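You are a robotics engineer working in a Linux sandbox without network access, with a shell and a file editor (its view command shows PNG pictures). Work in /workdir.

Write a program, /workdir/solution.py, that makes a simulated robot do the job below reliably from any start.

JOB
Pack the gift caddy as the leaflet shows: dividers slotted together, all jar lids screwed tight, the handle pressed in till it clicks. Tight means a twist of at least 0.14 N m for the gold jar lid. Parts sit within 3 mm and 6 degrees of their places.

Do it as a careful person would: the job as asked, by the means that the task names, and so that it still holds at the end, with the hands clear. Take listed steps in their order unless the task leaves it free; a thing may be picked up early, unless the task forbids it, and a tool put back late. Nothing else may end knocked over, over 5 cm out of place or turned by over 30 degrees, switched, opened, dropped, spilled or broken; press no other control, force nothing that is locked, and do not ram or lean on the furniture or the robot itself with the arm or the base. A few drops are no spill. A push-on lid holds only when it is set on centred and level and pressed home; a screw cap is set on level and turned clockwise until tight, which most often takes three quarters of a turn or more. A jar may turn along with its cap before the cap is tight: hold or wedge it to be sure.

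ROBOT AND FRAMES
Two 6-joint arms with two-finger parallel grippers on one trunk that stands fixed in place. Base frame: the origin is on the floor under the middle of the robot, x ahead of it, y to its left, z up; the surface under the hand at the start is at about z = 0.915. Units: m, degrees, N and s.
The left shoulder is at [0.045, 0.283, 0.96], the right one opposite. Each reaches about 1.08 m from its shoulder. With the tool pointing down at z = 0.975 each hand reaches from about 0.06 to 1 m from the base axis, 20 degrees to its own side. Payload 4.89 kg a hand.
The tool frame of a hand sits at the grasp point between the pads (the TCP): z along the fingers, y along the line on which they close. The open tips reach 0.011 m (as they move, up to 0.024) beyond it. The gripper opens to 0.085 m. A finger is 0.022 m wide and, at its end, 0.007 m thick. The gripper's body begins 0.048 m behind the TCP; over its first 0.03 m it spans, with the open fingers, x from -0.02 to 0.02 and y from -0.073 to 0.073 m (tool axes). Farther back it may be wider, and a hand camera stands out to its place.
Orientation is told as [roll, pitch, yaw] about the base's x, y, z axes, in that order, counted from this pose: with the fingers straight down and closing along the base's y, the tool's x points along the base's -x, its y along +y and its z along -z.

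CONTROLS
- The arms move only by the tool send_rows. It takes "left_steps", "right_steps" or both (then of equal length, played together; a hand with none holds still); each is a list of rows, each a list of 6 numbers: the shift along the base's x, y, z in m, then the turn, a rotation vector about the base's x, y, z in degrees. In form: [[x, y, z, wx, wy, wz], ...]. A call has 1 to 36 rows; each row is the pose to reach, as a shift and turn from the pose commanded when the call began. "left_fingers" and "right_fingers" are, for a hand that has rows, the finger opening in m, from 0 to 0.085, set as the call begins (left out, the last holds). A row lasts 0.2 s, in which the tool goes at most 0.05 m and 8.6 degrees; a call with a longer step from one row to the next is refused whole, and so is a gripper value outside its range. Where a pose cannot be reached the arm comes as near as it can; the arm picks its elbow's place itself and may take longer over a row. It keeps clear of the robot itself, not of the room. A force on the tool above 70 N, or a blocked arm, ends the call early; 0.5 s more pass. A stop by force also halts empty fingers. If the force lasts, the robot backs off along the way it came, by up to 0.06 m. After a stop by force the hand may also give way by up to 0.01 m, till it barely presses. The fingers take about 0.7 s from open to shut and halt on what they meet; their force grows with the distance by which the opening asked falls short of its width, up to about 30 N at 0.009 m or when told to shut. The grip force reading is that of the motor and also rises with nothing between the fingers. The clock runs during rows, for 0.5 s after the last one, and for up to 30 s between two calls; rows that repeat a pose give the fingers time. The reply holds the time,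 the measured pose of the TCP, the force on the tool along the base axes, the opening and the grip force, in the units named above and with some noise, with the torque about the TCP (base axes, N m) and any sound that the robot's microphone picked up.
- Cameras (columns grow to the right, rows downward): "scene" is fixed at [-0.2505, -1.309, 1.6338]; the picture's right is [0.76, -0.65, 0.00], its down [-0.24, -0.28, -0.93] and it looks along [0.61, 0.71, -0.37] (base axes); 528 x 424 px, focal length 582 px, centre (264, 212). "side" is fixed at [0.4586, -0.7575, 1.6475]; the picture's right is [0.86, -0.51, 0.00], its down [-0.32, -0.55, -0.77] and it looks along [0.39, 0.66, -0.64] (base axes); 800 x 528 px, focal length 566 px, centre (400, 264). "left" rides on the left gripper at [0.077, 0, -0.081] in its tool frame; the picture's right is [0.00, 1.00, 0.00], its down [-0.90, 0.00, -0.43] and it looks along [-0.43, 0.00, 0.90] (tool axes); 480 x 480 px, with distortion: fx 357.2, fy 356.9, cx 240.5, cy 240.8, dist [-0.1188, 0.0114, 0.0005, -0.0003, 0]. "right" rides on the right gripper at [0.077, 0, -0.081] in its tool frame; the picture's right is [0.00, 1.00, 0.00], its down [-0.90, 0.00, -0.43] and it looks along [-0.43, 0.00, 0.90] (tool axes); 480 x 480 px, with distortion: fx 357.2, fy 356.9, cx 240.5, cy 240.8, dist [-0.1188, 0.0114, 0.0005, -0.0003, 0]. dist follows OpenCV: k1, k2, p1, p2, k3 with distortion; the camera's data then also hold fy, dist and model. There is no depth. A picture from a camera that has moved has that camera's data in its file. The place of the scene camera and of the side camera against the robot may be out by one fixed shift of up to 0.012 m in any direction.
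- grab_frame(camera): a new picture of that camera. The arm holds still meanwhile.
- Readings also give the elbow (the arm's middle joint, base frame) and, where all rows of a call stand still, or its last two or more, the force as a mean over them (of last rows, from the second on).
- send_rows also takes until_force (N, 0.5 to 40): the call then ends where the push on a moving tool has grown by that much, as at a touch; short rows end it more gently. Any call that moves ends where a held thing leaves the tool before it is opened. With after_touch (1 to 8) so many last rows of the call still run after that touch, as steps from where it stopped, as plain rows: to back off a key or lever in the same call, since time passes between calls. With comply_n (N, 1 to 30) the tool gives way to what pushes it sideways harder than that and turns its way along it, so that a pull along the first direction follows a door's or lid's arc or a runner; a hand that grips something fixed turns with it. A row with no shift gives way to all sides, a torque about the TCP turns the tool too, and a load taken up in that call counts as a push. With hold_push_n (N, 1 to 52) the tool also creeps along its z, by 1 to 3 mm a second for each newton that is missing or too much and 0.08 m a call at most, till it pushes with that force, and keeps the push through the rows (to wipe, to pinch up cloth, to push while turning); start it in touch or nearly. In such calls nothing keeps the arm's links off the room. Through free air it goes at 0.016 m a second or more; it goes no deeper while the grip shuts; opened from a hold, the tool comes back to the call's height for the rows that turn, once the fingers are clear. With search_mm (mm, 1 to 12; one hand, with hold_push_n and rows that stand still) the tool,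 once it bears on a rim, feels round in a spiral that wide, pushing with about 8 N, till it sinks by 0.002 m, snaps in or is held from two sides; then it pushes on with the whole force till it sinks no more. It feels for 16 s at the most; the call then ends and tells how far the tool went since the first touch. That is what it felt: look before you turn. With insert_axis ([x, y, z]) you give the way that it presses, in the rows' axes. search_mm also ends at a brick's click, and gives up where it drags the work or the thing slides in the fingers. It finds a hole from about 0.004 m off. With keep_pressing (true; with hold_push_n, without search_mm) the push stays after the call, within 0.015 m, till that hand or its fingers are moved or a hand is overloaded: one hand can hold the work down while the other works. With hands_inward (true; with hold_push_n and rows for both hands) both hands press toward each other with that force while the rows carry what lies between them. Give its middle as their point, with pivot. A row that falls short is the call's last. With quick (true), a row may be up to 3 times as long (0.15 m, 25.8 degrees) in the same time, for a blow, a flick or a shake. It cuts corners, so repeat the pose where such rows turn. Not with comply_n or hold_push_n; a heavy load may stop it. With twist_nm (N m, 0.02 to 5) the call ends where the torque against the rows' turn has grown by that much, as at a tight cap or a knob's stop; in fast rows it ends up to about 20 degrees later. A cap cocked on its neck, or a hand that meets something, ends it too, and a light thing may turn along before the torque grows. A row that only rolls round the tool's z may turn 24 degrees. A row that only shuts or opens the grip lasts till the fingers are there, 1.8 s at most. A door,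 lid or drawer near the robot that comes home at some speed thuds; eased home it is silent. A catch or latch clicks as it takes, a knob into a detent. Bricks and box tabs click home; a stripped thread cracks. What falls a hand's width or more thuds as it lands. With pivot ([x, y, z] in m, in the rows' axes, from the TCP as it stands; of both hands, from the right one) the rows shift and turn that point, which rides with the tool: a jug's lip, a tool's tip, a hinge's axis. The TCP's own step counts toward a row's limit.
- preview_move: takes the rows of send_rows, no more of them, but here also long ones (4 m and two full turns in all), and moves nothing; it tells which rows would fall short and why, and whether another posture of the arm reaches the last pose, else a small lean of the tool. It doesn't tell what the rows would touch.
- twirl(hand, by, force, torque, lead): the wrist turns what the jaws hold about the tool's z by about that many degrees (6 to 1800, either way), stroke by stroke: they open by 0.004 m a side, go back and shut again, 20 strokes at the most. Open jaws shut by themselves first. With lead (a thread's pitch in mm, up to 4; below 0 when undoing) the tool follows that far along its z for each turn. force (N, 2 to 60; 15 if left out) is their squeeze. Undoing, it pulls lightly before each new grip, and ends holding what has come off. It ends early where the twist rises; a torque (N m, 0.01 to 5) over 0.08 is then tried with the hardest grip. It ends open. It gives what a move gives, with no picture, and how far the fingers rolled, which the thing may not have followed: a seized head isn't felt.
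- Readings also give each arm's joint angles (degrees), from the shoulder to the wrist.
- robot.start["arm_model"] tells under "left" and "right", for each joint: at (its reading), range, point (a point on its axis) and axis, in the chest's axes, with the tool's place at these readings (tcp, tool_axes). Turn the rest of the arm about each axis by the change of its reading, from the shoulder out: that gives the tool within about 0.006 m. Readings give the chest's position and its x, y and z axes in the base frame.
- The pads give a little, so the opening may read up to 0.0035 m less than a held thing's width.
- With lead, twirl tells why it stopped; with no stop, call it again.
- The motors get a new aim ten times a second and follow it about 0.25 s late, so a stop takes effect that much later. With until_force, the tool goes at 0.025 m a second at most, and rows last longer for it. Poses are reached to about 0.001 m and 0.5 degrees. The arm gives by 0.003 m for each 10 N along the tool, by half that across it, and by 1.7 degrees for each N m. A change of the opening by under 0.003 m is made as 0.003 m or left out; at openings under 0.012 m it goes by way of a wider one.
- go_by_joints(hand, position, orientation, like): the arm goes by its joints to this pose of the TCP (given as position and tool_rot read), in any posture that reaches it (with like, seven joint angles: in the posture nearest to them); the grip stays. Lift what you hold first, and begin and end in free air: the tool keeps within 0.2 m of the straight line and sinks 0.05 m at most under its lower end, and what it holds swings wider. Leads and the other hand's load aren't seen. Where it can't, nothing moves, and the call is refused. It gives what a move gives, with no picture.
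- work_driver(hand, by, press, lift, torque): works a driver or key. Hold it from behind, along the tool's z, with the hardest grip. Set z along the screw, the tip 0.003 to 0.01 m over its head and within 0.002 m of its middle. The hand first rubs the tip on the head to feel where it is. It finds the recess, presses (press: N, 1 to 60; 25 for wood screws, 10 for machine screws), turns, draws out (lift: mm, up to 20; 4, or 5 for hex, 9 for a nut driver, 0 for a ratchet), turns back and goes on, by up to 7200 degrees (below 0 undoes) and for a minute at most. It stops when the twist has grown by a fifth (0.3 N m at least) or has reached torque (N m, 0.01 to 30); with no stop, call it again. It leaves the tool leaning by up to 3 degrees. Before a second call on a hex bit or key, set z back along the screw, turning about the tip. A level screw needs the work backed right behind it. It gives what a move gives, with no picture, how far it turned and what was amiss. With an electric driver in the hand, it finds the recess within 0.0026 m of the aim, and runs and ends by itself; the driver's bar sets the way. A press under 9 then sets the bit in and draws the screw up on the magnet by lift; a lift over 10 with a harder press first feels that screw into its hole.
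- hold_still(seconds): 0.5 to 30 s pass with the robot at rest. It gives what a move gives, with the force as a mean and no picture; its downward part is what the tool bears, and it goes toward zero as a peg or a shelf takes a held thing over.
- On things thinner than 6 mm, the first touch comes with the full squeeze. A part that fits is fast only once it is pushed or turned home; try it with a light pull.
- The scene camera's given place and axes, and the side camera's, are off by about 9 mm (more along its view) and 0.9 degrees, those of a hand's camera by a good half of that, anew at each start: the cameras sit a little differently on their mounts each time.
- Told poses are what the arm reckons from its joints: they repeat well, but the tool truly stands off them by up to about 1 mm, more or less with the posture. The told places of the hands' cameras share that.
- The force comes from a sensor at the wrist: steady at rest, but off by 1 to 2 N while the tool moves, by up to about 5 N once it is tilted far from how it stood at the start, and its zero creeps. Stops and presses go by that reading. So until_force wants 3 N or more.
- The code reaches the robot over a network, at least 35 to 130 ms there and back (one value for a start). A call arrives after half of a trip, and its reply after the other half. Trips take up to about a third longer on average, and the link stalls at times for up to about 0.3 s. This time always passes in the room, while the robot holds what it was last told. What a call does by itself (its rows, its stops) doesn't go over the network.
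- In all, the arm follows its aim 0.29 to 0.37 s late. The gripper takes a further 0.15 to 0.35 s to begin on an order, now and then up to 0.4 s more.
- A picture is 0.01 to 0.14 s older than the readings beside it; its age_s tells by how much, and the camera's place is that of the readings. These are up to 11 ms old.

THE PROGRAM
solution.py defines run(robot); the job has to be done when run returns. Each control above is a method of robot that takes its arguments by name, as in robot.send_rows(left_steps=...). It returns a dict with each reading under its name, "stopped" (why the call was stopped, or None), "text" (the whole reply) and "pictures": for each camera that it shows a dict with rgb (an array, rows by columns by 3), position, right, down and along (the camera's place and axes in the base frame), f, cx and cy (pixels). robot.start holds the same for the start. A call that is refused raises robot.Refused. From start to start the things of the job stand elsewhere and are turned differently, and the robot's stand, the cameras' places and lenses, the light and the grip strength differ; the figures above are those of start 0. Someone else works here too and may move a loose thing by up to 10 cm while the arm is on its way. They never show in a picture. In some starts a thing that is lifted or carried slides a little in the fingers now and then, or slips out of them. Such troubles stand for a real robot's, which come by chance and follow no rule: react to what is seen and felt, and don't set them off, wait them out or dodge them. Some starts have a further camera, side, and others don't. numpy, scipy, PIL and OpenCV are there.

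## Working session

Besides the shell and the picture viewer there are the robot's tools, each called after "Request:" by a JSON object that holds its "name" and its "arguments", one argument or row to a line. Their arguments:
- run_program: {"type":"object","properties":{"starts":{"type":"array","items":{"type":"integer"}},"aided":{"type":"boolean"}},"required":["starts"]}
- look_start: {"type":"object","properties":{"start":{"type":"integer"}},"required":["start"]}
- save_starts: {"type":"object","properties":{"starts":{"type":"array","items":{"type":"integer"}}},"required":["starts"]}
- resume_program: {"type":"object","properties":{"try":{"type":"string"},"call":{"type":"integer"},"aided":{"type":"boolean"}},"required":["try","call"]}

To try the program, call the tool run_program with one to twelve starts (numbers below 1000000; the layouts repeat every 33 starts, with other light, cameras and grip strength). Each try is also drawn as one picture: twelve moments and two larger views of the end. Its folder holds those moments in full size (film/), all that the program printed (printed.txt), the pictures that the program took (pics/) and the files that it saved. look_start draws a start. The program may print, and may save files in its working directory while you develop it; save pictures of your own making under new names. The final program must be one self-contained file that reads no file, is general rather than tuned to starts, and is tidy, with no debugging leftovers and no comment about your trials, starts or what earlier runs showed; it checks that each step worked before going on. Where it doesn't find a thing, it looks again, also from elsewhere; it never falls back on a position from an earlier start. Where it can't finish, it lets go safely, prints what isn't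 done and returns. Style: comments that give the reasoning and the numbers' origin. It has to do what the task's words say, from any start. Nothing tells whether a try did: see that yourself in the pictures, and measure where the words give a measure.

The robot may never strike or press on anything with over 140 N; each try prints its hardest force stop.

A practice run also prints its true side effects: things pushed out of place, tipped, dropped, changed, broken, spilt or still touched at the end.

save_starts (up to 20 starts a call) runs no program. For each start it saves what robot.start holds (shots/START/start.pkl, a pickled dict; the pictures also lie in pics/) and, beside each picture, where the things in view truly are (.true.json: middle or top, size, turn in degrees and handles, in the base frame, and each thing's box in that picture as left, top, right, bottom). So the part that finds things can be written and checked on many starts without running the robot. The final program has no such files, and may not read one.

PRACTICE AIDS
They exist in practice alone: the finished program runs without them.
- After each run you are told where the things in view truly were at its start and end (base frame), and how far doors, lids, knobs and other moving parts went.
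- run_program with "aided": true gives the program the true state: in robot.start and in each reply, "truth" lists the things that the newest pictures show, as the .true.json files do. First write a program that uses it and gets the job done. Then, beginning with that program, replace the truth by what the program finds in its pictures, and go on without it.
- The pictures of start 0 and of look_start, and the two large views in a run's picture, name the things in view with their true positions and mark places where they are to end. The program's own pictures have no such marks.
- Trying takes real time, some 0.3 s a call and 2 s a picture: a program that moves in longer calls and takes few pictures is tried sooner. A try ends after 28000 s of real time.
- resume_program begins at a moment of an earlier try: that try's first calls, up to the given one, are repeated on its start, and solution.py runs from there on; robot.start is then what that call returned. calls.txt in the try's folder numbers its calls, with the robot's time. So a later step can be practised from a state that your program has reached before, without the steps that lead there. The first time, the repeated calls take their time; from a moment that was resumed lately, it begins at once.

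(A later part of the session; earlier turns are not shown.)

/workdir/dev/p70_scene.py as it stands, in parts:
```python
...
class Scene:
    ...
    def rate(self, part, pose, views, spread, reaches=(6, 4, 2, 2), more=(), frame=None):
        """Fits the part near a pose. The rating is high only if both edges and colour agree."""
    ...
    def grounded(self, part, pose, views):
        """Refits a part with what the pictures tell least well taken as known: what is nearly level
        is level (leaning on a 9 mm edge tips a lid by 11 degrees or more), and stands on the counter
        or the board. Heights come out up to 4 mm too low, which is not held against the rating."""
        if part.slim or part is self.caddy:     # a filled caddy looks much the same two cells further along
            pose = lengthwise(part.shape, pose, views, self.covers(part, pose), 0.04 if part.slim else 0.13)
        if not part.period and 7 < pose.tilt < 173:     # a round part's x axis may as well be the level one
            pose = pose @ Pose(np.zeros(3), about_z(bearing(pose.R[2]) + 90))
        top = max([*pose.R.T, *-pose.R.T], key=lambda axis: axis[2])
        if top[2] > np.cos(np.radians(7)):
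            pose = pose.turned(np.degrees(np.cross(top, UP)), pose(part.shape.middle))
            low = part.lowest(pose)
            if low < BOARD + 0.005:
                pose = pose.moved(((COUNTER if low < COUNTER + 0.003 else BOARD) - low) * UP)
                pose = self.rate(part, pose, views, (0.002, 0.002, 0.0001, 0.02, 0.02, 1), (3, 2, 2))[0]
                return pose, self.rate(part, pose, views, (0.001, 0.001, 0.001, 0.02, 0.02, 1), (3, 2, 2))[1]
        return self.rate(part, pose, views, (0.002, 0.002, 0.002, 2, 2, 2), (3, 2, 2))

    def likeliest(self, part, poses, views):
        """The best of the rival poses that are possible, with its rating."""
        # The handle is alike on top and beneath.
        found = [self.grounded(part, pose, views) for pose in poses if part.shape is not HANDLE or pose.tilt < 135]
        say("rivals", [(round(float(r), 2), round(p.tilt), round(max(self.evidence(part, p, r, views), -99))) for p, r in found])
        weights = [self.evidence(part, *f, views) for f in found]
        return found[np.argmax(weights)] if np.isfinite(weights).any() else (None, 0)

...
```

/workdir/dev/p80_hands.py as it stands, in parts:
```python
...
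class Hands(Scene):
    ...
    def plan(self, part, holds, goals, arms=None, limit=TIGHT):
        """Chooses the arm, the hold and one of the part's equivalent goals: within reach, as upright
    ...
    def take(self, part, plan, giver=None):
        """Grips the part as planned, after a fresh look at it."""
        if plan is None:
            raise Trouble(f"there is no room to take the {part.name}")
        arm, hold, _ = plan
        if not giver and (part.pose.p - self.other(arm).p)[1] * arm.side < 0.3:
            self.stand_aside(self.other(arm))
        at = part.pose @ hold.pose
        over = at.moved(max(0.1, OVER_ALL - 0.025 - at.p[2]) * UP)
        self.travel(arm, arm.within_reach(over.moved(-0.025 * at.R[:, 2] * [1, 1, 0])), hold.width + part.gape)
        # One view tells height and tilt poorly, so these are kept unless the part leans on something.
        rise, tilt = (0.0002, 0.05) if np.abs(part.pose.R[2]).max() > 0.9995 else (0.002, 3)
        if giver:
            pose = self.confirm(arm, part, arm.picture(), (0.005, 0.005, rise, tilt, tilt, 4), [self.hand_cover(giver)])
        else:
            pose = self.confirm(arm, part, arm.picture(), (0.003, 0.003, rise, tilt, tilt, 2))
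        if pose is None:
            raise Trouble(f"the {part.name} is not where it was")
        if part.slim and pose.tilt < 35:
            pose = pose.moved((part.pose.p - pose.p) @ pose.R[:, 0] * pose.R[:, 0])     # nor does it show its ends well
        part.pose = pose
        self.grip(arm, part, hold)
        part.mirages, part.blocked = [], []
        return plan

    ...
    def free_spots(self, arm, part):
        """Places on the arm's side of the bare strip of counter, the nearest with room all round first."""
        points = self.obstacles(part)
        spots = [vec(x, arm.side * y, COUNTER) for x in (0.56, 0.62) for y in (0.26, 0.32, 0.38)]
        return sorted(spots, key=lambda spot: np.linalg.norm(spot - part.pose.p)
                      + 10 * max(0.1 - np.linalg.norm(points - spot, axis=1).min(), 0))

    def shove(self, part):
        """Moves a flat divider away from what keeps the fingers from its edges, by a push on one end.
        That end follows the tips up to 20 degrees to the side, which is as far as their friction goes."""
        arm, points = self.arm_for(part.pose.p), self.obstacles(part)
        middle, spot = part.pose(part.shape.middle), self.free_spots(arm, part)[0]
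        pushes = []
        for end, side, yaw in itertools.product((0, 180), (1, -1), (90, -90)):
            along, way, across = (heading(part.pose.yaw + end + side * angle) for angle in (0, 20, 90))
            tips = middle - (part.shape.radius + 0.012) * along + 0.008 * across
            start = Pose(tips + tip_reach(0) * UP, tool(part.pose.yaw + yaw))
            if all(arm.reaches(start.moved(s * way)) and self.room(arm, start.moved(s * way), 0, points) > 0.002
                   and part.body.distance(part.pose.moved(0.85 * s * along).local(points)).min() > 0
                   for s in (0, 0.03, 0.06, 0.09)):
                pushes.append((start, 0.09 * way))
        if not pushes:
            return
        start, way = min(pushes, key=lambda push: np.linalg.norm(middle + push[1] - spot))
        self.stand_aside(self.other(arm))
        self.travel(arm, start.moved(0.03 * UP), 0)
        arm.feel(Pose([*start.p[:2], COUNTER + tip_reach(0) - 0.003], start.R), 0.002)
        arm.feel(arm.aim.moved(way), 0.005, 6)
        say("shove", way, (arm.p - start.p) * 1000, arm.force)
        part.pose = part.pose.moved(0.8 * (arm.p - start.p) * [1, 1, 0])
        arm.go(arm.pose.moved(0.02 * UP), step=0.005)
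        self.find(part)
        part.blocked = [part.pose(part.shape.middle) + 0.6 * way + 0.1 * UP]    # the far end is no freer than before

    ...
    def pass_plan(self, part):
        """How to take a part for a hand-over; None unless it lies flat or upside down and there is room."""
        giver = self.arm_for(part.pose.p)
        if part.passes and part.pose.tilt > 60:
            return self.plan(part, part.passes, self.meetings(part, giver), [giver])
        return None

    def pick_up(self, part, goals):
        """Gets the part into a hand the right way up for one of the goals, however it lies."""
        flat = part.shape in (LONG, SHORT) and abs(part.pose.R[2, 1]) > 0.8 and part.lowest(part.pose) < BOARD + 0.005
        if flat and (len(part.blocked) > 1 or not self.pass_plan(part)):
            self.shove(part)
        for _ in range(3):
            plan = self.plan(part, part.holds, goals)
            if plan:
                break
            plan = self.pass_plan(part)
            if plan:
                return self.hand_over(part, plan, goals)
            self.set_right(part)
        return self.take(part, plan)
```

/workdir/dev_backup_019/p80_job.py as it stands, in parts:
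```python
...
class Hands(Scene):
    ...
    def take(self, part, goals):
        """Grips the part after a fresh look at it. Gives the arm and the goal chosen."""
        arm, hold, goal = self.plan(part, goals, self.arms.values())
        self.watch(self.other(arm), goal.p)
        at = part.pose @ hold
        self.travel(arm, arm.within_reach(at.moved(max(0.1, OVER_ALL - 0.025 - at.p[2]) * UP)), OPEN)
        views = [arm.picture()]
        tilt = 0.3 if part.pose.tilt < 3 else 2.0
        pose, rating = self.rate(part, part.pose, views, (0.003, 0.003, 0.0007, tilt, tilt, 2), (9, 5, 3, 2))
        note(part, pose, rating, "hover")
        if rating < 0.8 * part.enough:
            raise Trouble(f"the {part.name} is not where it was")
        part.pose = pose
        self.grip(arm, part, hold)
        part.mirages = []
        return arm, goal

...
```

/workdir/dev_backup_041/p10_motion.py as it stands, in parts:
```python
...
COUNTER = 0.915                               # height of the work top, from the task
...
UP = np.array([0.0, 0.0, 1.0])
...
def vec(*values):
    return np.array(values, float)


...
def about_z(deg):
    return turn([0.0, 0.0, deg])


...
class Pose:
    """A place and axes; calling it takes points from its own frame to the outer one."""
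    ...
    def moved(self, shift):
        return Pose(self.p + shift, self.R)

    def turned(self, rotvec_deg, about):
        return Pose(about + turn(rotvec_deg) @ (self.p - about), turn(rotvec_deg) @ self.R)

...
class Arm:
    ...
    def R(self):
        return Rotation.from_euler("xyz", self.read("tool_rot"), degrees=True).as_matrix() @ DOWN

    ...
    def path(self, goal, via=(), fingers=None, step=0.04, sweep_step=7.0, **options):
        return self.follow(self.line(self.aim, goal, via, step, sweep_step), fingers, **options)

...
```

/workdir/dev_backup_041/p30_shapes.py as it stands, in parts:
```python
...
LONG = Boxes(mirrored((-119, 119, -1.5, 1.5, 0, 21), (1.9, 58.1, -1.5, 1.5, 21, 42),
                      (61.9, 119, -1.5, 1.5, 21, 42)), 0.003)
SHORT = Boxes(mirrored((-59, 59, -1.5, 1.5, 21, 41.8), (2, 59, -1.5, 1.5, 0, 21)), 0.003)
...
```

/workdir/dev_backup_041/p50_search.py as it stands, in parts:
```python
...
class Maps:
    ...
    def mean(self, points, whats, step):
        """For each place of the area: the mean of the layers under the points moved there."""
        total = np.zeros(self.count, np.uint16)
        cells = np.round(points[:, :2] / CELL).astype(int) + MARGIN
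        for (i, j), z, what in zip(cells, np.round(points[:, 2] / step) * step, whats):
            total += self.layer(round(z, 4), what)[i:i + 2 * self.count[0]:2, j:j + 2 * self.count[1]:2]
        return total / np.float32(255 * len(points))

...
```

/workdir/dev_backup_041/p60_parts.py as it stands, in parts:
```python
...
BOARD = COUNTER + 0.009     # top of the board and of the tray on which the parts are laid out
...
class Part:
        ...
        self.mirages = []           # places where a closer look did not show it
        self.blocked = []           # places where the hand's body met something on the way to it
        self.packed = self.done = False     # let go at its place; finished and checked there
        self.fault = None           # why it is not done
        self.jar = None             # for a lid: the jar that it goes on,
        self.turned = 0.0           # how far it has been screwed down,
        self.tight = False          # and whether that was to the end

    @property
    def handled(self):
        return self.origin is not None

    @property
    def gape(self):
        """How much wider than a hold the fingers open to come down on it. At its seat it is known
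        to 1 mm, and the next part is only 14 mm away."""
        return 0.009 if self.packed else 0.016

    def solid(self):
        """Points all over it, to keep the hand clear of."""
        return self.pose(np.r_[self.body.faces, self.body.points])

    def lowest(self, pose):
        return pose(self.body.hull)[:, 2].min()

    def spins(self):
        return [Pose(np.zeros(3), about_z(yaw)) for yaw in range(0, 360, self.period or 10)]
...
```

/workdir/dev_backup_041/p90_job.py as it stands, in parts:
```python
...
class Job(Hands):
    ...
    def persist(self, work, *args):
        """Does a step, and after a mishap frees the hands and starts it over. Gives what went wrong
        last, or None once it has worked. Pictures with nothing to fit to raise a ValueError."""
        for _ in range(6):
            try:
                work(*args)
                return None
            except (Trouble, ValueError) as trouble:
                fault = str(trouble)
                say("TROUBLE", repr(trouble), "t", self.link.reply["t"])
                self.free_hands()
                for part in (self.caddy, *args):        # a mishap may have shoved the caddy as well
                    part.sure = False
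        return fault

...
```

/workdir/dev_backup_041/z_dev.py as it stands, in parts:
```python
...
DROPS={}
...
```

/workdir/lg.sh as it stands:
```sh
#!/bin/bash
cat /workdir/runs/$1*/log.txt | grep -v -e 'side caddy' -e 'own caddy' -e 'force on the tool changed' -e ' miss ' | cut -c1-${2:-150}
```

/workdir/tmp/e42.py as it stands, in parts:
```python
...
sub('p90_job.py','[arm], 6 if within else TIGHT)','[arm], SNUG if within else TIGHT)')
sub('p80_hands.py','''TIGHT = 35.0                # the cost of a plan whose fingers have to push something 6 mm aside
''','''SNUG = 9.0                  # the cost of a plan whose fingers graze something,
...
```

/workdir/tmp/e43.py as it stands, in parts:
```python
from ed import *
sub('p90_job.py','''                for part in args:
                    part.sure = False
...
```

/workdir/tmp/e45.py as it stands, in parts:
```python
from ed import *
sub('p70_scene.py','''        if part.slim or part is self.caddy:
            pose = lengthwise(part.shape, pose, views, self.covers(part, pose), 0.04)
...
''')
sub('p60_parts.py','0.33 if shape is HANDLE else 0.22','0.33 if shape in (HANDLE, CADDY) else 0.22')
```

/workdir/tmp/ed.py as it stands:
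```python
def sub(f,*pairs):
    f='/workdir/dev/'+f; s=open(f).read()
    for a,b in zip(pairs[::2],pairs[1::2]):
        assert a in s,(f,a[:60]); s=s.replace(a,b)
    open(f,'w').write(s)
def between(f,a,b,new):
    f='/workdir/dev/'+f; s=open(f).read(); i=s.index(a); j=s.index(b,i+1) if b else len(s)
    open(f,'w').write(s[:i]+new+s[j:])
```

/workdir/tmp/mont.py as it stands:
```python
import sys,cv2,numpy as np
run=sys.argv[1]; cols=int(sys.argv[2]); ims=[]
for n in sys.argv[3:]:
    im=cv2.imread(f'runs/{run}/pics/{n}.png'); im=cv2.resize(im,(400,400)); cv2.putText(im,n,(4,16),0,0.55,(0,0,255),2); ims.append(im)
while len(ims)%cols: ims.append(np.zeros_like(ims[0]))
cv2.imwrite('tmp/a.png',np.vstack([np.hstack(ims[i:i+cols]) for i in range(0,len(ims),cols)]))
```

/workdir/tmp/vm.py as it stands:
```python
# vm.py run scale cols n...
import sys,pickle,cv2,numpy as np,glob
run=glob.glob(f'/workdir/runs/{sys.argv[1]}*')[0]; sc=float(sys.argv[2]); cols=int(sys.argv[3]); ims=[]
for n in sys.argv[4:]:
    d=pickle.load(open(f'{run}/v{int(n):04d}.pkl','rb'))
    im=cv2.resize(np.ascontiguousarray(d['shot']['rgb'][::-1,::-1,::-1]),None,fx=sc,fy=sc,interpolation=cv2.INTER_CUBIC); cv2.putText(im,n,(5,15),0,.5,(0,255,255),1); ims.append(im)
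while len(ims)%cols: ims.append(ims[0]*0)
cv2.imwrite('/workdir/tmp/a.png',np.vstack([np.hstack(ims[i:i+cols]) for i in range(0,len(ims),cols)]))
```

```bash
cd /workdir; ./lg.sh 044 150 | head -50
```

```text
#219 ==== step 3 t 564.2000 cpu 1
#226 rivals [(0.03, 0, -37), (0.49, 90, 124), (0.0, 0, 0), (0.85, 78, 179), (0.84, 79, 180), (0.84, 70, 178), (0.84, 71, 179), (0.84, 71, 178), (0.84,
#226 rivals [(0.85, 78, 178), (0.85, 76, 172), (0.65, 104, 136)]
#226  short divider 1 r=0.85 [0.675  0.3746 0.9172] -87.9 t77.7 err [ 0.4 -0.6 -1.4] 0.1 tilt 73
#226 plan short divider 1 13.5700 left [ 92.  -0. -12.   0.] [ 90.  -0. -90.   0.] 0
#226 plan short divider 1 13.5700 left [ 92.  -0. -12.   0.] [ 90.  -0. -90.   0.] 0
#229 hover short divider 1 r=0.81 [0.675  0.3748 0.9172] -87.7 t76.9 err [ 0.4 -0.4 -1. ] 0.3 tilt 73
#233 floor [-2.0191  0.056   8.5503]
#235 grip short divider 1 0.0380 t 606.8000
#236 TROUBLE Trouble('the short divider 1 could not be gripped') t 608.5000
#244 rivals [(0.66, 0, 700)]
#244  caddy r=0.66 [0.5856 0.0281 0.915 ] 89.9 t0.0 err [ 0.6 -0.9 -0.7] -0.1 tilt 0
#251 rivals [(0.02, 0, -47), (0.47, 90, 121), (0.0, 0, 0), (0.84, 73, 181), (0.84, 74, 182), (0.84, 74, 182), (0.84, 74, 181), (0.84, 73, 180), (0.84,
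#251 rivals [(0.83, 74, 180), (0.84, 73, 180), (0.68, 107, 150)]
#251  short divider 1 r=0.84 [0.6757 0.3746 0.9153] -87.8 t73.0 err [ 0.6 -0.6 -1.5] 0.2 tilt 73
#251 plan short divider 1 17.5000 left [ 92.   0. -17.   0.] [ 90.  -0. -90.   0.] 0
#251 plan short divider 1 17.5000 left [ 92.   0. -17.   0.] [ 90.  -0. -90.   0.] 0
#254 hover short divider 1 r=0.83 [0.6754 0.3745 0.9161] -87.6 t73.4 err [ 0.4 -0.6 -1. ] 0.4 tilt 73
#258 floor [-0.0349 -0.4807  0.2787]
#260 grip short divider 1 0.0420 t 668.8000
#263 plan short divider 1 1.5900 right [90. -8. -0.  0.] [-0.  0.  8. -0.] 0
#265 hover short divider 1 r=0.88 [ 0.5708 -0.1586  1.0998] -89.7 t0.2 err [-0.3  0.4 -0.3] 0.3 tilt 1
#269 grip short divider 1 0.0032 t 701.5000
#275   STOP stopped in row 25 (right hand): the held thing left the tool; the commanded pose is now the measured one
#275 TROUBLE Trouble('the short divider 1 slipped out of the hand') t 726.4000
#283 rivals [(0.65, 0, 704)]
#283  caddy r=0.65 [0.5857 0.0283 0.9151] 90.0 t0.0 err [ 0.7 -0.7 -0.6] -0.0 tilt 0
#289 rivals [(0.1, 0, -9), (0.88, 90, 193), (0.01, 0, -93), (0.11, 180, -5), (0.7, 90, 162), (0.01, 180, -91)]
#289 rivals [(0.88, 90, 194), (0.88, 90, 192), (0.7, 90, 160), (0.66, 79, -99), (0.78, 96, 175), (0.71, 90, 162), (0.62, 96, 143)]
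#289  short divider 1 r=0.88 [ 0.6848 -0.0873  0.9165] 42.3 t90.0 err [-0.1 -0.8  0.5] 0.3 tilt 90
#289 plan short divider 1 9.5400 right [42.  0.  0. -0.] [ 90.  -0. -90.   0.] 0
#289 plan short divider 1 9.5400 right [42.  0.  0. -0.] [ 90.  -0. -90.   0.] 0
#292 hover short divider 1 r=0.84 [ 0.6848 -0.0869  0.9165] 42.3 t90.0 err [-0.1 -0.4  0.5] 0.3 tilt 90
#296 floor [ 0.0116 -0.3734 -2.8446]
#298 grip short divider 1 0.0420 t 776.5000
#300 plan short divider 1 1.6200 left [-90.   8.  -0.   0.] [-0.  0.  8. -0.] 0
#302 hover short divider 1 r=0.75 [0.5712 0.1593 1.0998] 90.3 t0.3 err [ 0.1 -0.7 -0.3] 0.3 tilt 0
#306 grip short divider 1 0.0027 t 803.3000
#312   STOP stopped in row 7 (left hand): the held thing left the tool; the commanded pose is now the measured one
#312   SOUND heard: thud
#312 TROUBLE Trouble('the short divider 1 slipped out of the hand') t 824.6000
#319 rivals [(0.64, 0, 686)]
#319  caddy r=0.64 [0.5857 0.0283 0.9151] 89.9 t0.0 err [ 0.7 -0.7 -0.6] -0.1 tilt 0
#326 rivals [(0.11, 0, -7), (0.88, 90, 206), (0.01, 0, -91), (0.09, 180, -18), (0.69, 90, 169), (0.01, 180, -91)]
#326 rivals [(0.88, 90, 208), (0.88, 90, 206), (0.69, 90, 169), (0.86, 84, 213), (0.84, 99, 192), (0.63, 79, 147), (0.72, 95, 183)]
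#326  short divider 1 r=0.86 [0.6184 0.2431 0.9129] -98.5 t84.5 err [ 0.9 -0.8 -1.1] 0.5 tilt 90
#326 plan short divider 1 11.0000 left [81.  1.  5. -0.] [-90.  -0. -90.   0.] 0
#326 plan short divider 1 11.0000 left [81.  1.  5. -0.] [-90.  -0. -90.   0.] 0
#329 hover short divider 1 r=0.85 [0.6186 0.2431 0.9136] -98.6 t85.0 err [ 1.  -0.8 -0.5] 0.4 tilt 90
#333 floor [0.5013 0.1707 1.4668]
```

```bash
cd /workdir; ./lg.sh 044 150 | tail -n +51; grep -c . runs/044_start178/log.txt; ./lg.sh 042 150 | grep -e TROUBLE -e SOUND -e grip | head -12; grep -h -c "slipped" runs/040*/log.txt runs/038*/log.txt | tr '\n' ' '; grep -h "slipped" runs/040*/log.txt runs/038*/log.txt runs/03[13]*/log.txt | cut -c1-90
```

```text
#335 grip short divider 1 0.0380 t 879.3000
SKIP ('TROUBLE', "Trouble('the short divider 1 could not be gripped')", 't', 881.0)
56
#79 grip caddy 0.0067 t 158.2000
#95 TROUBLE Trouble('the way to the long divider is blocked') t 197.3000
#115 TROUBLE Trouble('the way to the long divider is blocked') t 248.3000
#138 grip long divider 0.0027 t 309.1000
#140 TROUBLE Trouble('the long divider slipped out of the hand') t 315.1000
#160 TROUBLE Trouble('the way to the long divider is blocked') t 368.8000
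#180 TROUBLE Trouble('the way to the long divider is blocked') t 421.4000
#203 grip long divider 0.0027 t 485.1000
#227 grip short divider 1 0.0027 t 545.5000
#251 grip short divider 1 0.0380 t 605.0000
#252 TROUBLE Trouble('the short divider 1 could not be gripped') t 606.8000
#302 grip short divider 1 0.0384 t 719.4000
1 0 0 0 0 3 0 0 1 0 3 1 2 0 0 3 1 1 2 0 2 0 1 0 #138 TROUBLE Trouble('the short divider 3 slipped out of the hand') t 317.5000
#140 TROUBLE Trouble('the short divider 3 slipped out of the hand') t 322.6000
#164 TROUBLE Trouble('the short divider 3 slipped out of the hand') t 380.1000
#268 TROUBLE Trouble('the maple syrup slipped out of the hand') t 609.5000
#72 TROUBLE Trouble('the long divider slipped out of the hand') t 158.8000
#164 TROUBLE Trouble('the short divider 2 slipped out of the hand') t 371.8000
#255 TROUBLE Trouble('the tea tin slipped out of the hand') t 583.1000
#330 TROUBLE Trouble('the honey slipped out of the hand') t 761.9000
#519 TROUBLE Trouble('the lid 4 slipped out of the hand') t 1177.0000
#97 TROUBLE Trouble('the short divider 1 slipped out of the hand') t 227.6000
#682 TROUBLE Trouble('the handle slipped out of the hand') t 1589.5000
#182 TROUBLE Trouble('the cocoa tin slipped out of the hand') t 446.1000
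#265 TROUBLE Trouble('the tea tin slipped out of the hand') t 660.1000
#600 TROUBLE Trouble('the lid 4 slipped out of the hand') t 1471.6000
#97 TROUBLE Trouble('the long divider slipped out of the hand') t 198.2000
#138 TROUBLE Trouble('the short divider 3 slipped out of the hand') t 314.9000
#71 TROUBLE Trouble('the long divider slipped out of the hand') t 154.5000
#188 TROUBLE Trouble('the cocoa tin slipped out of the hand') t 443.7000
#138 TROUBLE Trouble('the short divider 3 slipped out of the hand') t 333.1000
#283 TROUBLE Trouble('the apricot jar slipped out of the hand') t 685.8000
#145 TROUBLE Trouble('the short divider 2 slipped out of the hand') t 354.5000
#132 TROUBLE Trouble('the short divider 2 slipped out of the hand') t 298.3000
#76 TROUBLE Trouble('the long divider slipped out of the hand') t 179.2000
#218 TROUBLE Trouble('the maple syrup slipped out of the hand') t 517.0000
#421 TROUBLE Trouble('the lid 2 slipped out of the hand') t 995.5000
#119 TROUBLE Trouble('the short divider 2 slipped out of the hand') t 277.4000
#312 TROUBLE Trouble('the apricot jar slipped out of the hand') t 748.7000
#329 TROUBLE Trouble('the apricot jar slipped out of the hand') t 795.6000
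#177 TROUBLE Trouble('the tea tin slipped out of the hand') t 391.6000
#194 TROUBLE Trouble('the tea tin slipped out of the hand') t 433.4000
#300 TROUBLE Trouble('the mint jar slipped out of the hand') t 695.9000
```

```bash
cd /workdir
for d in runs/042_start178 runs/040* runs/038* runs/033* runs/031*; do if grep -q "is blocked" $d/log.txt; then echo "== $d"; grep -e "plan long" -e "hover long" -e "is blocked" -e "grip long" $d/log.txt | cut -c1-100; fi; done; grep -A8 -e '^#9[34] ' -e '^#11[34] ' runs/042_start178/replies.txt | grep -e '^#' -e left_pos -e left_wrist -e left_ft -e stopped | cut -c1-160
```

```text
== runs/042_start178
#89 plan long divider 0.9900 left [92.  0. -0.  0.] [-90.  -0.   0.   0.] 0
#93 hover long divider r=0.55 [0.9049 0.3801 0.924 ] 92.4 t0.0 err [ 0.9 -0.9 -0. ] 0.4 tilt 0
#95 TROUBLE Trouble('the way to the long divider is blocked') t 197.3000
#110 plan long divider 6.1400 left [92.  8.  0. -0.] [-90.  -8.   0.   0.] 0
#113 hover long divider r=0.57 [0.9048 0.3797 0.924 ] 92.4 t0.0 err [ 0.8 -1.3 -0. ] 0.4 tilt 0
#115 TROUBLE Trouble('the way to the long divider is blocked') t 248.3000
#130 plan long divider 10.4100 left [-87.  24.   1.  -0.] [-90.  24.  -0.   0.] 0
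#134 hover long divider r=0.55 [0.9047 0.3791 0.9241] 92.4 t0.0 err [ 0.7 -1.9  0.1] 0.4 tilt 0
#138 grip long divider 0.0027 t 309.1000
#155 plan long divider 0.9900 left [92.  0. -0.  0.] [-90.  -0.  -0.   0.] 0
#158 hover long divider r=0.39 [0.9051 0.3779 0.9243] 92.4 t0.0 err [ 0.1 -3.1  0.3] 0.4 tilt 0
#160 TROUBLE Trouble('the way to the long divider is blocked') t 368.8000
#175 plan long divider 6.1400 left [92.  8.  0. -0.] [-90.  -8.   0.   0.] 0
#178 hover long divider r=0.58 [0.9049 0.3802 0.9241] -87.6 t0.0 err [-0.1 -0.8  0.1] 0.4 tilt 0
#180 TROUBLE Trouble('the way to the long divider is blocked') t 421.4000
#195 plan long divider 10.3800 left [-88.  24.   1.  -0.] [-90.  24.  -0.   0.] 0
#199 hover long divider r=0.68 [0.9047 0.3787 0.924 ] 92.5 t0.0 err [-0.3 -2.3 -0. ] 0.5 tilt 0
#203 grip long divider 0.0027 t 485.1000
== runs/040_start164
#63 plan long divider 1.0100 left [99. -0.  0.  0.] [-90.   0.  -0.   0.] 0
#67 hover long divider r=0.69 [0.8815 0.4563 0.924 ] 98.6 t0.0 
#69 TROUBLE Trouble('the way to the long divider is blocked') t 152.1000
#84 plan long divider 6.0900 left [99.  8.  1. -0.] [-90.  -8.   0.   0.] 0
#87 hover long divider r=0.70 [0.8809 0.4574 0.924 ] 98.5 t0.0 
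#91 grip long divider 0.0029 t 209.1000
== runs/040_start169
#88 plan long divider 0.8600 left [99.  0.  0. -0.] [-90.   0.  -0.   0.] 0
#91 hover long divider r=0.54 [0.8791 0.593  0.9241] 99.0 t0.0 
#93 TROUBLE Trouble('the way to the long divider is blocked') t 182.9000
#108 plan long divider 5.9500 left [99.  8.  1. -0.] [-90.  -8.  -0.   0.] 0
#111 hover long divider r=0.55 [0.8786 0.5933 0.9241] 99.0 t0.0 
#115 grip long divider 0.0027 t 238.6000
== runs/040_start172
#89 plan long divider 0.9600 left [98.  0.  0. -0.] [-90.   0.   0.  -0.] 0
#93 hover long divider r=0.79 [0.8807 0.4931 0.924 ] 98.4 t0.0 
#95 TROUBLE Trouble('the way to the long divider is blocked') t 192.7000
#110 plan long divider 6.1400 left [98.  8.  1. -0.] [-90.  -8.  -0.   0.] 0
#113 hover long divider r=0.80 [0.8812 0.4927 0.924 ] 98.3 t0.0 
#117 grip long divider 0.0029 t 250.1000
== runs/038_start153
#62 plan long divider 0.7700 left [85.  0. -0.  0.] [-90.  -0.  -0.   0.] 0
#65 hover long divider r=0.58 [0.907  0.4783 0.924 ] 85.4 t0.1 
#67 TROUBLE Trouble('the way to the long divider is blocked') t 152.3000
#75 plan long divider 5.9100 left [85.  8. -1.  0.] [-90.  -8.  -0.   0.] 0
#78 hover long divider r=0.66 [0.9069 0.4766 0.924 ] -94.6 t0.0 
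#80 TROUBLE Trouble('the way to the long divider is blocked') t 188.5000
#87 plan long divider 10.6700 left [-95.  24.  -2.   0.] [-90.  24.   0.  -0.] 0
#90 hover long divider r=0.80 [0.9066 0.4762 0.924 ] -94.6 t0.0 
#94 grip long divider 0.0027 t 229.8000
== runs/038_start156
#62 plan long divider 0.7300 left [88. -0. -0.  0.] [-90.  -0.  -0.   0.] 0
#66 hover long divider r=0.80 [0.8693 0.5581 0.924 ] 88.1 t0.0 
#70 grip long divider 0.0029 t 152.7000
#79 plan long divider 0.7300 left [88. -0. -0.  0.] [-90.  -0.  -0.   0.] 0
#82 hover long divider r=0.85 [0.8694 0.5587 0.924 ] 88.0 t0.0 
#86 grip long divider 0.0029 t 198.0000
#172 TROUBLE Trouble('the way to the cocoa tin is blocked') t 404.1000
== runs/038_start157
#62 plan long divider 0.8200 left [89. -0.  0.  0.] [-90.   0.   0.  -0.] 0
#66 hover long divider r=0.50 [0.9153 0.4851 0.924 ] 88.8 t0.0 
#68 TROUBLE Trouble('the way to the long divider is blocked') t 143.8000
#76 plan long divider 5.9700 left [89.  8. -0.  0.] [-90.  -8.   0.   0.] 0
#79 hover long divider r=0.62 [0.9154 0.485  0.924 ] 88.8 t0.0 
#81 TROUBLE Trouble('the way to the long divider is blocked') t 180.2000
#88 plan long divider 10.5400 left [-91.  24.  -1.   0.] [-90.  24.   0.  -0.] 0
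#91 hover long divider r=0.76 [0.9155 0.4835 0.924 ] 88.8 t0.0 
#95 grip long divider 0.0028 t 220.4000
== runs/038_start160
#63 plan long divider 0.8100 left [88.  0. -0.  0.] [-90.   0.  -0.   0.] 0
#67 hover long divider r=0.83 [0.9029 0.4831 0.924 ] 88.1 t0.0 
#70 TROUBLE Trouble('the way to the long divider is blocked') t 159.5000
#78 plan long divider 5.9300 left [88.  8. -0.  0.] [-90.  -8.   0.   0.] 0
#81 hover long divider r=0.81 [0.9027 0.4839 0.924 ] 88.1 t0.0 
#83 TROUBLE Trouble('the way to the long divider is blocked') t 193.1000
#90 plan long divider 10.6400 left [-92.  24.  -1.   0.] [-90.  24.  -0.   0.] 0
#93 hover long divider r=0.84 [0.9032 0.4843 0.924 ] 88.1 t0.0 
#97 grip long divider 0.0029 t 233.4000
#217 TROUBLE Trouble('the way to the short divider 2 is blocked') t 564.6000
== runs/033_start131
#62 plan long divider 1.0100 left [99. -0. -0.  0.] [-90.   0.  -0.   0.] 0
#65 hover long divider r=0.80 [0.8807 0.4588 0.924 ] 99.0 t0.0 
#67 TROUBLE Trouble('the way to the long divider is blocked') t 152.8000
#76 plan long divider 6.2200 left [99.  8.  1. -0.] [-90.  -8.   0.   0.] 0
#79 hover long divider r=0.80 [0.8811 0.4566 0.924 ] -81.1 t0.0 
#83 grip long divider 0.0028 t 198.0000
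== runs/033_start136
#62 plan long divider 0.8600 left [99. -0. -0.  0.] [-90.  -0.   0.   0.] 0
#65 hover long divider r=0.55 [0.8788 0.5937 0.924 ] 98.9 t0.0 
#67 TROUBLE Trouble('the way to the long divider is blocked') t 147.7000
#76 plan long divider 5.9500 left [99.  8.  1. -0.] [-90.  -8.   0.   0.] 0
#79 hover long divider r=0.57 [0.879  0.5937 0.9241] -81.1 t0.0 
#83 grip long divider 0.0029 t 191.6000
== runs/031_start113
#75 plan long divider 0.9000 left [87. -0. -0.  0.] [-90.   0.   0.  -0.] 0
#79 hover long divider r=0.86 [0.8708 0.3783 0.924 ] 87.1 t0.0 
#83 grip long divider 0.0029 t 184.5000
#175 TROUBLE Trouble('the way to the short divider 2 is blocked') t 419.3000
#189 TROUBLE Trouble('the way to the short divider 2 is blocked') t 448.7000
#203 TROUBLE Trouble('the way to the short divider 2 is blocked') t 477.9000
== runs/031_start130
#88 plan long divider 1.0500 left [95.  0. -0.  0.] [-90.  -0.   0.   0.] 0
#92 hover long divider r=0.84 [0.8797 0.3672 0.924 ] 95.3 t0.0 
#96 grip long divider 0.0029 t 197.7000
#202 TROUBLE Trouble('the way to the tea tin is blocked') t 448.2000
#93 grab_frame {'camera': 'left'}
#94 send_rows {'left_steps': 2, 'left_fingers': 0.019}
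left_position: [0.904, 0.3797, 1.0721]
left_wrist_force: [-0.4, -0.4, 0.6]
left_ft_torque: [0.07, -0.05, -0.02]
#113 grab_frame {'camera': 'left'}
#114 send_rows {'left_steps': 2, 'left_fingers': 0.019}
left_position: [0.9002, 0.4526, 1.0714]
left_wrist_force: [-0.1, -0.4, 0.3]
left_ft_torque: [0.06, -0.01, -0.04]
```

```bash
cd /workdir; ls runs/042_start178/film runs/042_start178/*.pkl | head -50 | tr '\n' ' '; ls shots/13/pics 2>/dev/null; python tmp/mont.py 041_start178 3 032_left 034_left 085_left
```

```text
runs/042_start178/s0.pkl runs/042_start178/s1.pkl runs/042_start178/s2.pkl runs/042_start178/s3.pkl runs/042_start178/s4.pkl runs/042_start178/v0002.pkl runs/042_start178/v0004.pkl runs/042_start178/v0006.pkl runs/042_start178/v0008.pkl runs/042_start178/v0010.pkl runs/042_start178/v0012.pkl runs/042_start178/v0014.pkl runs/042_start178/v0016.pkl runs/042_start178/v0018.pkl runs/042_start178/v0020.pkl runs/042_start178/v0023.pkl runs/042_start178/v0025.pkl runs/042_start178/v0027.pkl runs/042_start178/v0029.pkl runs/042_start178/v0031.pkl runs/042_start178/v0033.pkl runs/042_start178/v0036.pkl runs/042_start178/v0038.pkl runs/042_start178/v0040.pkl runs/042_start178/v0042.pkl runs/042_start178/v0044.pkl runs/042_start178/v0046.pkl runs/042_start178/v0049.pkl runs/042_start178/v0051.pkl runs/042_start178/v0053.pkl runs/042_start178/v0055.pkl runs/042_start178/v0057.pkl runs/042_start178/v0059.pkl runs/042_start178/v0062.pkl runs/042_start178/v0064.pkl runs/042_start178/v0066.pkl runs/042_start178/v0068.pkl runs/042_start178/v0070.pkl runs/042_start178/v0072.pkl runs/042_start178/v0075.pkl runs/042_start178/v0089.pkl runs/042_start178/v0093.pkl runs/042_start178/v0099.pkl runs/042_start178/v0101.pkl runs/042_start178/v0103.pkl runs/042_start178/v0106.pkl runs/042_start178/v0108.pkl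 runs/042_start178/v0110.pkl runs/042_start178/v0113.pkl runs/042_start178/v0119.pkl 000_left.json
000_left.png
000_left.true.json
000_right.json
000_right.png
000_right.true.json
000_scene.json
000_scene.png
000_scene.true.json
000_side.json
000_side.png
000_side.true.json
```

View /workdir/tmp/a.png

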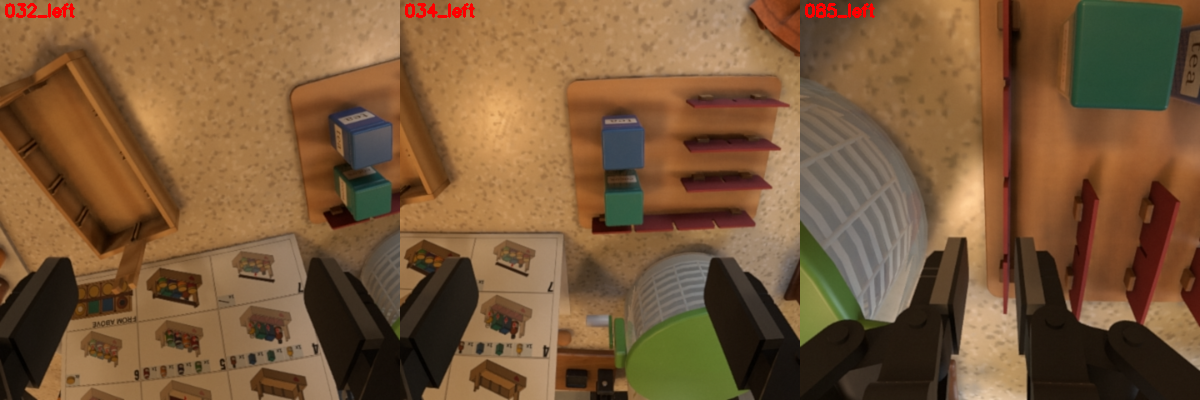

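```bash
cd /workdir; python - <<'E'
import sys; sys.path.insert(0,'tmp')
from ed import *
between('p70_scene.py','        top = max([*pose.R.T, *-pose.R.T]','    def likeliest(','''        for _ in range(2):      # the first refit may bring it near level
            top = max([*pose.R.T, *-pose.R.T], key=lambda axis: axis[2])
            if top[2] > np.cos(np.radians(7)):
                pose = pose.turned(np.degrees(np.cross(top, UP)), pose(part.shape.middle))
                low = part.lowest(pose)
                if low < BOARD + 0.005:
                    pose = pose.moved(((COUNTER if low < COUNTER + 0.003 else BOARD) - low) * UP)
                    pose = self.rate(part, pose, views, (0.002, 0.002, 0.0001, 0.02, 0.02, 1), (3, 2, 2))[0]
                    return pose, self.rate(part, pose, views, (0.001, 0.001, 0.001, 0.02, 0.02, 1), (3, 2, 2))[1]
            pose, rating = self.rate(part, pose, views, (0.002, 0.002, 0.002, 2, 2, 2), (3, 2, 2))
        return pose, rating

''')
sub('p80_hands.py','        part.mirages, part.blocked = [], []\n','        part.mirages = []\n',
'''        if flat and (len(part.blocked) > 1 or not self.pass_plan(part)):
''','''        failures = sum(np.linalg.norm((p - part.pose(part.shape.middle))[:2]) < 0.07 for p in part.blocked)
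        if flat and (failures > 1 or not self.pass_plan(part)):     # both of its halves have been tried
''')
sub('p90_job.py','for _ in range(6):\n            try:\n                work','for _ in range(10):\n            try:\n                work')
E
cat > dev/x15.py <<'E'
MAXT=12; MAXP=4
Job.sequence=lambda s:[s.caddy,s.parts[0],s.parts[1]]
_attempt=Job.attempt
def _attempt2(self,part):
    part.origin=part.pose; part.pose=Pose([0.68,0.375,0.92],about_z(90)); part.sure=False
    part.blocked=[vec(0.69,0.34,1.02),vec(0.69,0.41,1.02)]
    _attempt(self,part)
Job.attempt=_attempt2
E
./build.sh 4 /workdir/runs/042_start178/s3.pkl dev/x15.py
```

```text
(no output)
```

Request:
{"name": "resume_program", "arguments": {
  "try": "042_start178",
  "call": 233
}}

```text
start 178: the program ran to its end; ended at 1020 s after 166 calls; force stops 0; side effects: none; picture: runs/045_start178/film.png
truly, at the start (base frame, m): pine gift caddy middle [0.737, -0.04, 0.983], turned 10.0 degrees; long card divider middle [0.904, 0.381, 0.945], turned -88.0 degrees; short card divider middle [0.841, 0.448, 0.945], turned -88.0 degrees; short card divider middle [0.786, 0.446, 0.945], turned -88.0 degrees; short card divider middle [0.731, 0.443, 0.945], turned -88.0 degrees; strawberry jam jar middle [0.829, -0.437, 0.957], turned -98.0 degrees; apricot jam jar middle [0.848, -0.299, 0.957], turned -98.0 degrees; blueberry jam jar middle [0.82, -0.507, 0.957], turned -98.0 degrees; mint jelly jar middle [0.839, -0.368, 0.957], turned -98.0 degrees; maple syrup bottle middle [0.919, -0.343, 0.97], turned -98.0 degrees; blue tea tin middle [0.776, 0.3, 0.962], turned -88.0 degrees; teal cocoa tin middle [0.852, 0.303, 0.962], turned -88.0 degrees; honey bottle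 middle [0.914, -0.513, 0.97], turned -4.0 degrees; gold jar lid middle [0.777, -0.289, 0.93], turned -98.0 degrees; gold jar lid middle [0.767, -0.358, 0.93], turned -98.0 degrees; gold jar lid middle [0.758, -0.428, 0.93], turned -98.0 degrees
truly, at the end (base frame, m): pine gift caddy middle [0.585, 0.028, 0.983], turned 90.0 degrees; long card divider middle [0.586, 0.028, 0.944], turned -90.0 degrees; short card divider middle [0.842, 0.448, 0.945], turned -88.0 degrees; short card divider middle [0.787, 0.446, 0.945], turned -88.0 degrees; short card divider middle [0.586, -0.032, 0.944], turned 180.0 degrees; strawberry jam jar middle [0.829, -0.437, 0.957], turned -98.0 degrees; apricot jam jar middle [0.848, -0.299, 0.957], turned -98.0 degrees; blueberry jam jar middle [0.82, -0.507, 0.957], turned -98.0 degrees; mint jelly jar middle [0.839, -0.368, 0.957], turned -98.0 degrees; maple syrup bottle middle [0.919, -0.343, 0.97], turned -98.0 degrees; blue tea tin middle [0.776, 0.3, 0.962], turned -88.0 degrees; teal cocoa tin middle [0.852, 0.303, 0.962], turned -88.0 degrees; honey bottle middle [0.914, -0.513, 0.97], turned -4.0 degrees; gold jar lid middle [0.777, -0.289, 0.93], turned -98.0 degrees; gold jar lid middle [0.767, -0.358, 0.93], turned -98.0 degrees; gold jar lid middle [0.758, -0.428, 0.93], turned -98.0 degrees
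```

```bash
cd /workdir; ./lg.sh 045 130 | grep -v -e rivals -e caddy| head -50
```

```text
#219 ==== step 3 t 564.2000 cpu 1
#226  short divider 1 r=0.85 [0.6755 0.3746 0.9152] 92.2 t71.5 
#230 shove [-0.0339  0.0834  0.    ] [-33.8343  83.2072  -6.3537] [ 0.  -0.1  0.3]
#238  short divider 1 r=0.57 [0.658  0.449  0.9165] -89.6 t90.0 
#238 plan short divider 1 10.5900 left [90. -0. -0.  0.] [ 90.  -0. -90.   0.] 0
#241 hover short divider 1 r=0.68 [0.6583 0.4484 0.9165] -89.8 t90.0 
#245 floor [ 0.4781 -0.2072  6.2188]
#247 grip short divider 1 0.0384 t 656.0000
#248 TROUBLE Trouble('the short divider 1 could not be gripped') t 657.7000
#263  short divider 1 r=0.57 [0.658  0.4489 0.9165] -89.6 t90.0 
#267 shove [-0.0302 -0.0848  0.    ] [-26.0488 -74.4546   1.7271] [-0.5 -0.4  0.5]
#275  short divider 1 r=0.90 [0.6444 0.3929 0.9165] 93.4 t90.0 
#275 plan short divider 1 10.6100 left [93. -0.  0.  0.] [ 90.  -0. -90.   0.] 0
#278 hover short divider 1 r=0.85 [0.6446 0.393  0.9165] 93.4 t90.0 
#282 floor [ 0.0161 -0.2112  0.6481]
#284 grip short divider 1 0.0380 t 756.3000
#285 TROUBLE Trouble('the short divider 1 could not be gripped') t 758.0000
#300  short divider 1 r=0.89 [0.6463 0.3929 0.9165] 93.2 t90.0 
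#304 shove [-0.026  -0.0862  0.    ] [ -6.0839 -20.8543   0.7397] [-0.3  0.   0.5]
#312  short divider 1 r=0.90 [0.6449 0.3799 0.9165] 94.0 t90.0 
#312 plan short divider 1 10.6200 left [94. -0.  0.  0.] [ 90.  -0. -90.   0.] 0
#315 hover short divider 1 r=0.85 [0.6452 0.3801 0.9165] 94.0 t90.0 
#319 floor [-0.5351 -0.1676  0.3525]
#321 grip short divider 1 0.0384 t 843.8000
#322 TROUBLE Trouble('the short divider 1 could not be gripped') t 845.4000
#337  short divider 1 r=0.90 [0.6462 0.38   0.9165] 93.8 t90.0 
#341 shove [-0.0363  0.0824  0.    ] [-36.7132  82.1578  -1.0717] [-0.3 -0.4  0.1]
#349  short divider 1 r=0.83 [0.6452 0.4542 0.9165] 76.7 t90.0 
#349 plan short divider 1 10.5000 left [77. -0.  0.  0.] [ 90.  -0. -90.   0.] 0
#352 hover short divider 1 r=0.78 [0.6455 0.4535 0.9165] 76.7 t90.0 
#356 floor [ 0.4522 -0.0034 -2.5649]
#358 grip short divider 1 0.0424 t 935.2000
#361 plan short divider 1 1.6000 right [90. -8. -0.  0.] [-0.  0.  8. -0.] 0
#363 hover short divider 1 r=0.63 [ 0.5702 -0.1588  1.0996] 89.9 t0.2 
#367 grip short divider 1 0.0027 t 968.2000
#376 held short divider 1 r=0.61 [-0.1  0.8  0.2]
#376 held short divider 1 r=0.61 [ 0.5857 -0.0314  0.978 ] 0.0 t0.1 
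#380 down [-0.4113  0.0597 -0.4958] [-0.8  0.6  1.4]
#385 packed short divider 1 r=0.61 [ 0.5855 -0.0322  0.9235] -0.1 t0.0 
#385 seat error [ 0.2365 -0.322   0.    ] 0.0234
```

```bash
cd /workdir; ls runs/045_start178/*.pkl | tr '\n' ' ' | sed 's/runs.045_start178.//g'; python tmp/vm.py 045 0.8 4 241 278 315 352; grep -A6 -e '^#28[0-4] ' -e '^#30[2-4] ' -e '^#35[4-8] ' runs/045_start178/replies.txt | grep -e '^#' -e left_pos -e left_wrist -e stopped -e left_tool | cut -c1-150 | paste -s -d' ' | sed 's/#/\n#/g;s/left_//g'
```

```text
s3.pkl v0222.pkl v0224.pkl v0226.pkl v0234.pkl v0236.pkl v0238.pkl v0241.pkl v0252.pkl v0254.pkl v0256.pkl v0259.pkl v0261.pkl v0263.pkl v0271.pkl v0273.pkl v0275.pkl v0278.pkl v0289.pkl v0291.pkl v0293.pkl v0296.pkl v0298.pkl v0300.pkl v0308.pkl v0310.pkl v0312.pkl v0315.pkl v0326.pkl v0328.pkl v0330.pkl v0333.pkl v0335.pkl v0337.pkl v0345.pkl v0347.pkl v0349.pkl v0352.pkl v0363.pkl v0375.pkl v0376.pkl v0385.pkl 
#280 send_rows {'steps': 8, 'until_force': 5} position: [0.6636, 0.431, 0.9617] tool_rot: [-0.1, 0.0, 93.5] wrist_force: [-0.8, -0.1, 0.8] 
#281 send_rows {'steps': 6, 'until_force': 4.0} position: [0.6636, 0.431, 0.9471] tool_rot: [-0.1, 0.0, 93.5] wrist_force: [-0.7, -0.2, 0.9] 
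#282 send_rows {'steps': 33, 'until_force': 4.0} position: [0.6634, 0.431, 0.9376] tool_rot: [-0.2, 0.0, 93.5] wrist_force: [-0.7, -0.3, 1.4] 
#283 send_rows {'steps': 2} position: [0.6632, 0.4309, 0.9396] tool_rot: [-0.1, 0.0, 93.5] wrist_force: [-0.4, -0.1, 0.4] 
#284 send_rows {'steps': 2, 'fingers': 0.038000000000000006} position: [0.6631, 0.4309, 0.9404] tool_rot: [-0.2, 0.0, 93.4] wrist_force: [-0.6, -0.3, 2.7] 
#302 send_rows {'steps': 5, 'fingers': 0.0} position: [0.6543, 0.4685, 0.9701] tool_rot: [-0.2, 0.0, 3.3] wrist_force: [-0.4, -0.1, 1.1] 
#303 send_rows {'steps': 23, 'until_force': 4.0} position: [0.6544, 0.4684, 0.9402] tool_rot: [-0.1, 0.1, 3.3] wrist_force: [-0.6, 0.2, 1.6] 
#304 send_rows {'steps': 24, 'until_force': 6} position: [0.6489, 0.4473, 0.9409] tool_rot: [0.0, -0.2, 3.2] wrist_force: [-0.3, 0.0, 0.5] 
#354 send_rows {'steps': 8, 'until_force': 5} position: [0.657, 0.4132, 0.9622] tool_rot: [0.1, 0.0, 76.5] wrist_force: [-0.5, 0.5, 0.3] 
#355 send_rows {'steps': 6, 'until_force': 4.0} position: [0.6576, 0.4128, 0.947] tool_rot: [0.1, 0.0, 76.5] wrist_force: [-0.6, 0.2, 0.9] 
#356 send_rows {'steps': 33, 'until_force': 4.0} position: [0.6579, 0.4127, 0.9344] tool_rot: [0.0, 0.0, 76.8] wrist_force: [-0.7, 0.4, 1.1] 
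#357 send_rows {'steps': 2} position: [0.6578, 0.4128, 0.9364] tool_rot: [0.0, 0.0, 76.8] wrist_force: [-0.7, 0.3, 0.2] 
#358 send_rows {'steps': 2, 'fingers': 0.038000000000000006} position: [0.6576, 0.4127, 0.9375] tool_rot: [0.0, 0.0, 76.8] wrist_force: [-0.5, 0.9, 3.6]
```

View /workdir/tmp/a.png

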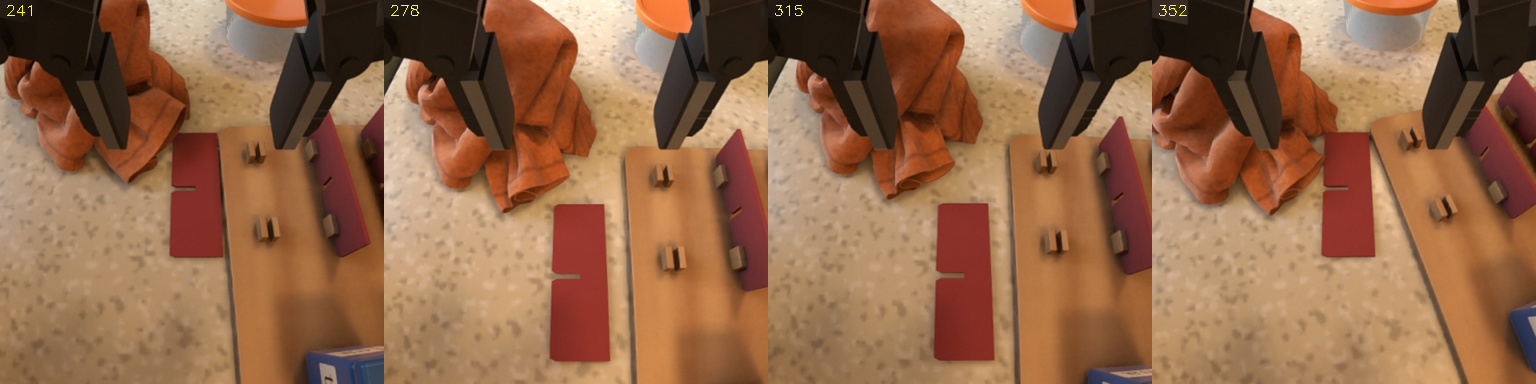

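```bash
cd /workdir; python - <<'E'
import sys; sys.path.insert(0,'tmp')
from ed import *
sub('p60_parts.py','''    @property
    def gape(self):
        """How much wider than a hold the fingers open to come down on it. At its seat it is known
        to 1 mm, and the next part is only 14 mm away."""
        return 0.009 if self.packed else 0.016
''','''    @property
    def flat(self):
        """Whether it is a divider that lies on its face."""
        return self.shape in (LONG, SHORT) and abs(self.pose.R[2, 1]) > 0.8

    @property
    def gape(self):
        """How much wider than a hold the fingers open to come down on it. At its seat, or flat, it is
        known to 1 mm, and the next part or the board's edge may be close by."""
        return 0.009 if self.packed or self.flat else 0.016
''')
between('p80_hands.py','        flat = part.shape in (LONG, SHORT) and abs','        for _ in range(3):\n            plan = self.plan(part, part.holds, goals)','''        if part.flat and part.lowest(part.pose) < BOARD + 0.005:
            failures = sum(np.linalg.norm((p - part.pose(part.shape.middle))[:2]) < 0.07 for p in part.blocked)
            if failures > 1 or not self.pass_plan(part):        # neither half can be taken
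                self.shove(part)
''')
sub('p80_hands.py','middle, spot = part.pose(part.shape.middle), self.free_spots(arm, part)[0]','middle, spot = part.pose(part.shape.middle), np.mean(self.free_spots(arm, part), axis=0)')
E
cat > dev/x16.py <<'E'
MAXT=30; MAXP=7
Job.sequence=lambda s:[s.caddy,*s.parts[:4]]
_begin=Job.begin
def _begin2(self):
    _begin(self)
    rng=np.random.default_rng(int(abs(self.caddy.pose.p[0])*1e7))
    for p in self.parts[:4]: DROPS[p.name]=[float(rng.uniform(0.15,0.97))]
Job.begin=_begin2
Job.end=lambda s: print([p.name[-1]+':'+str(p.fault)[:50] for p in s.parts[:4] if not p.done])
E
./build.sh 99 "" dev/x16.py
```

```text
(no output)
```

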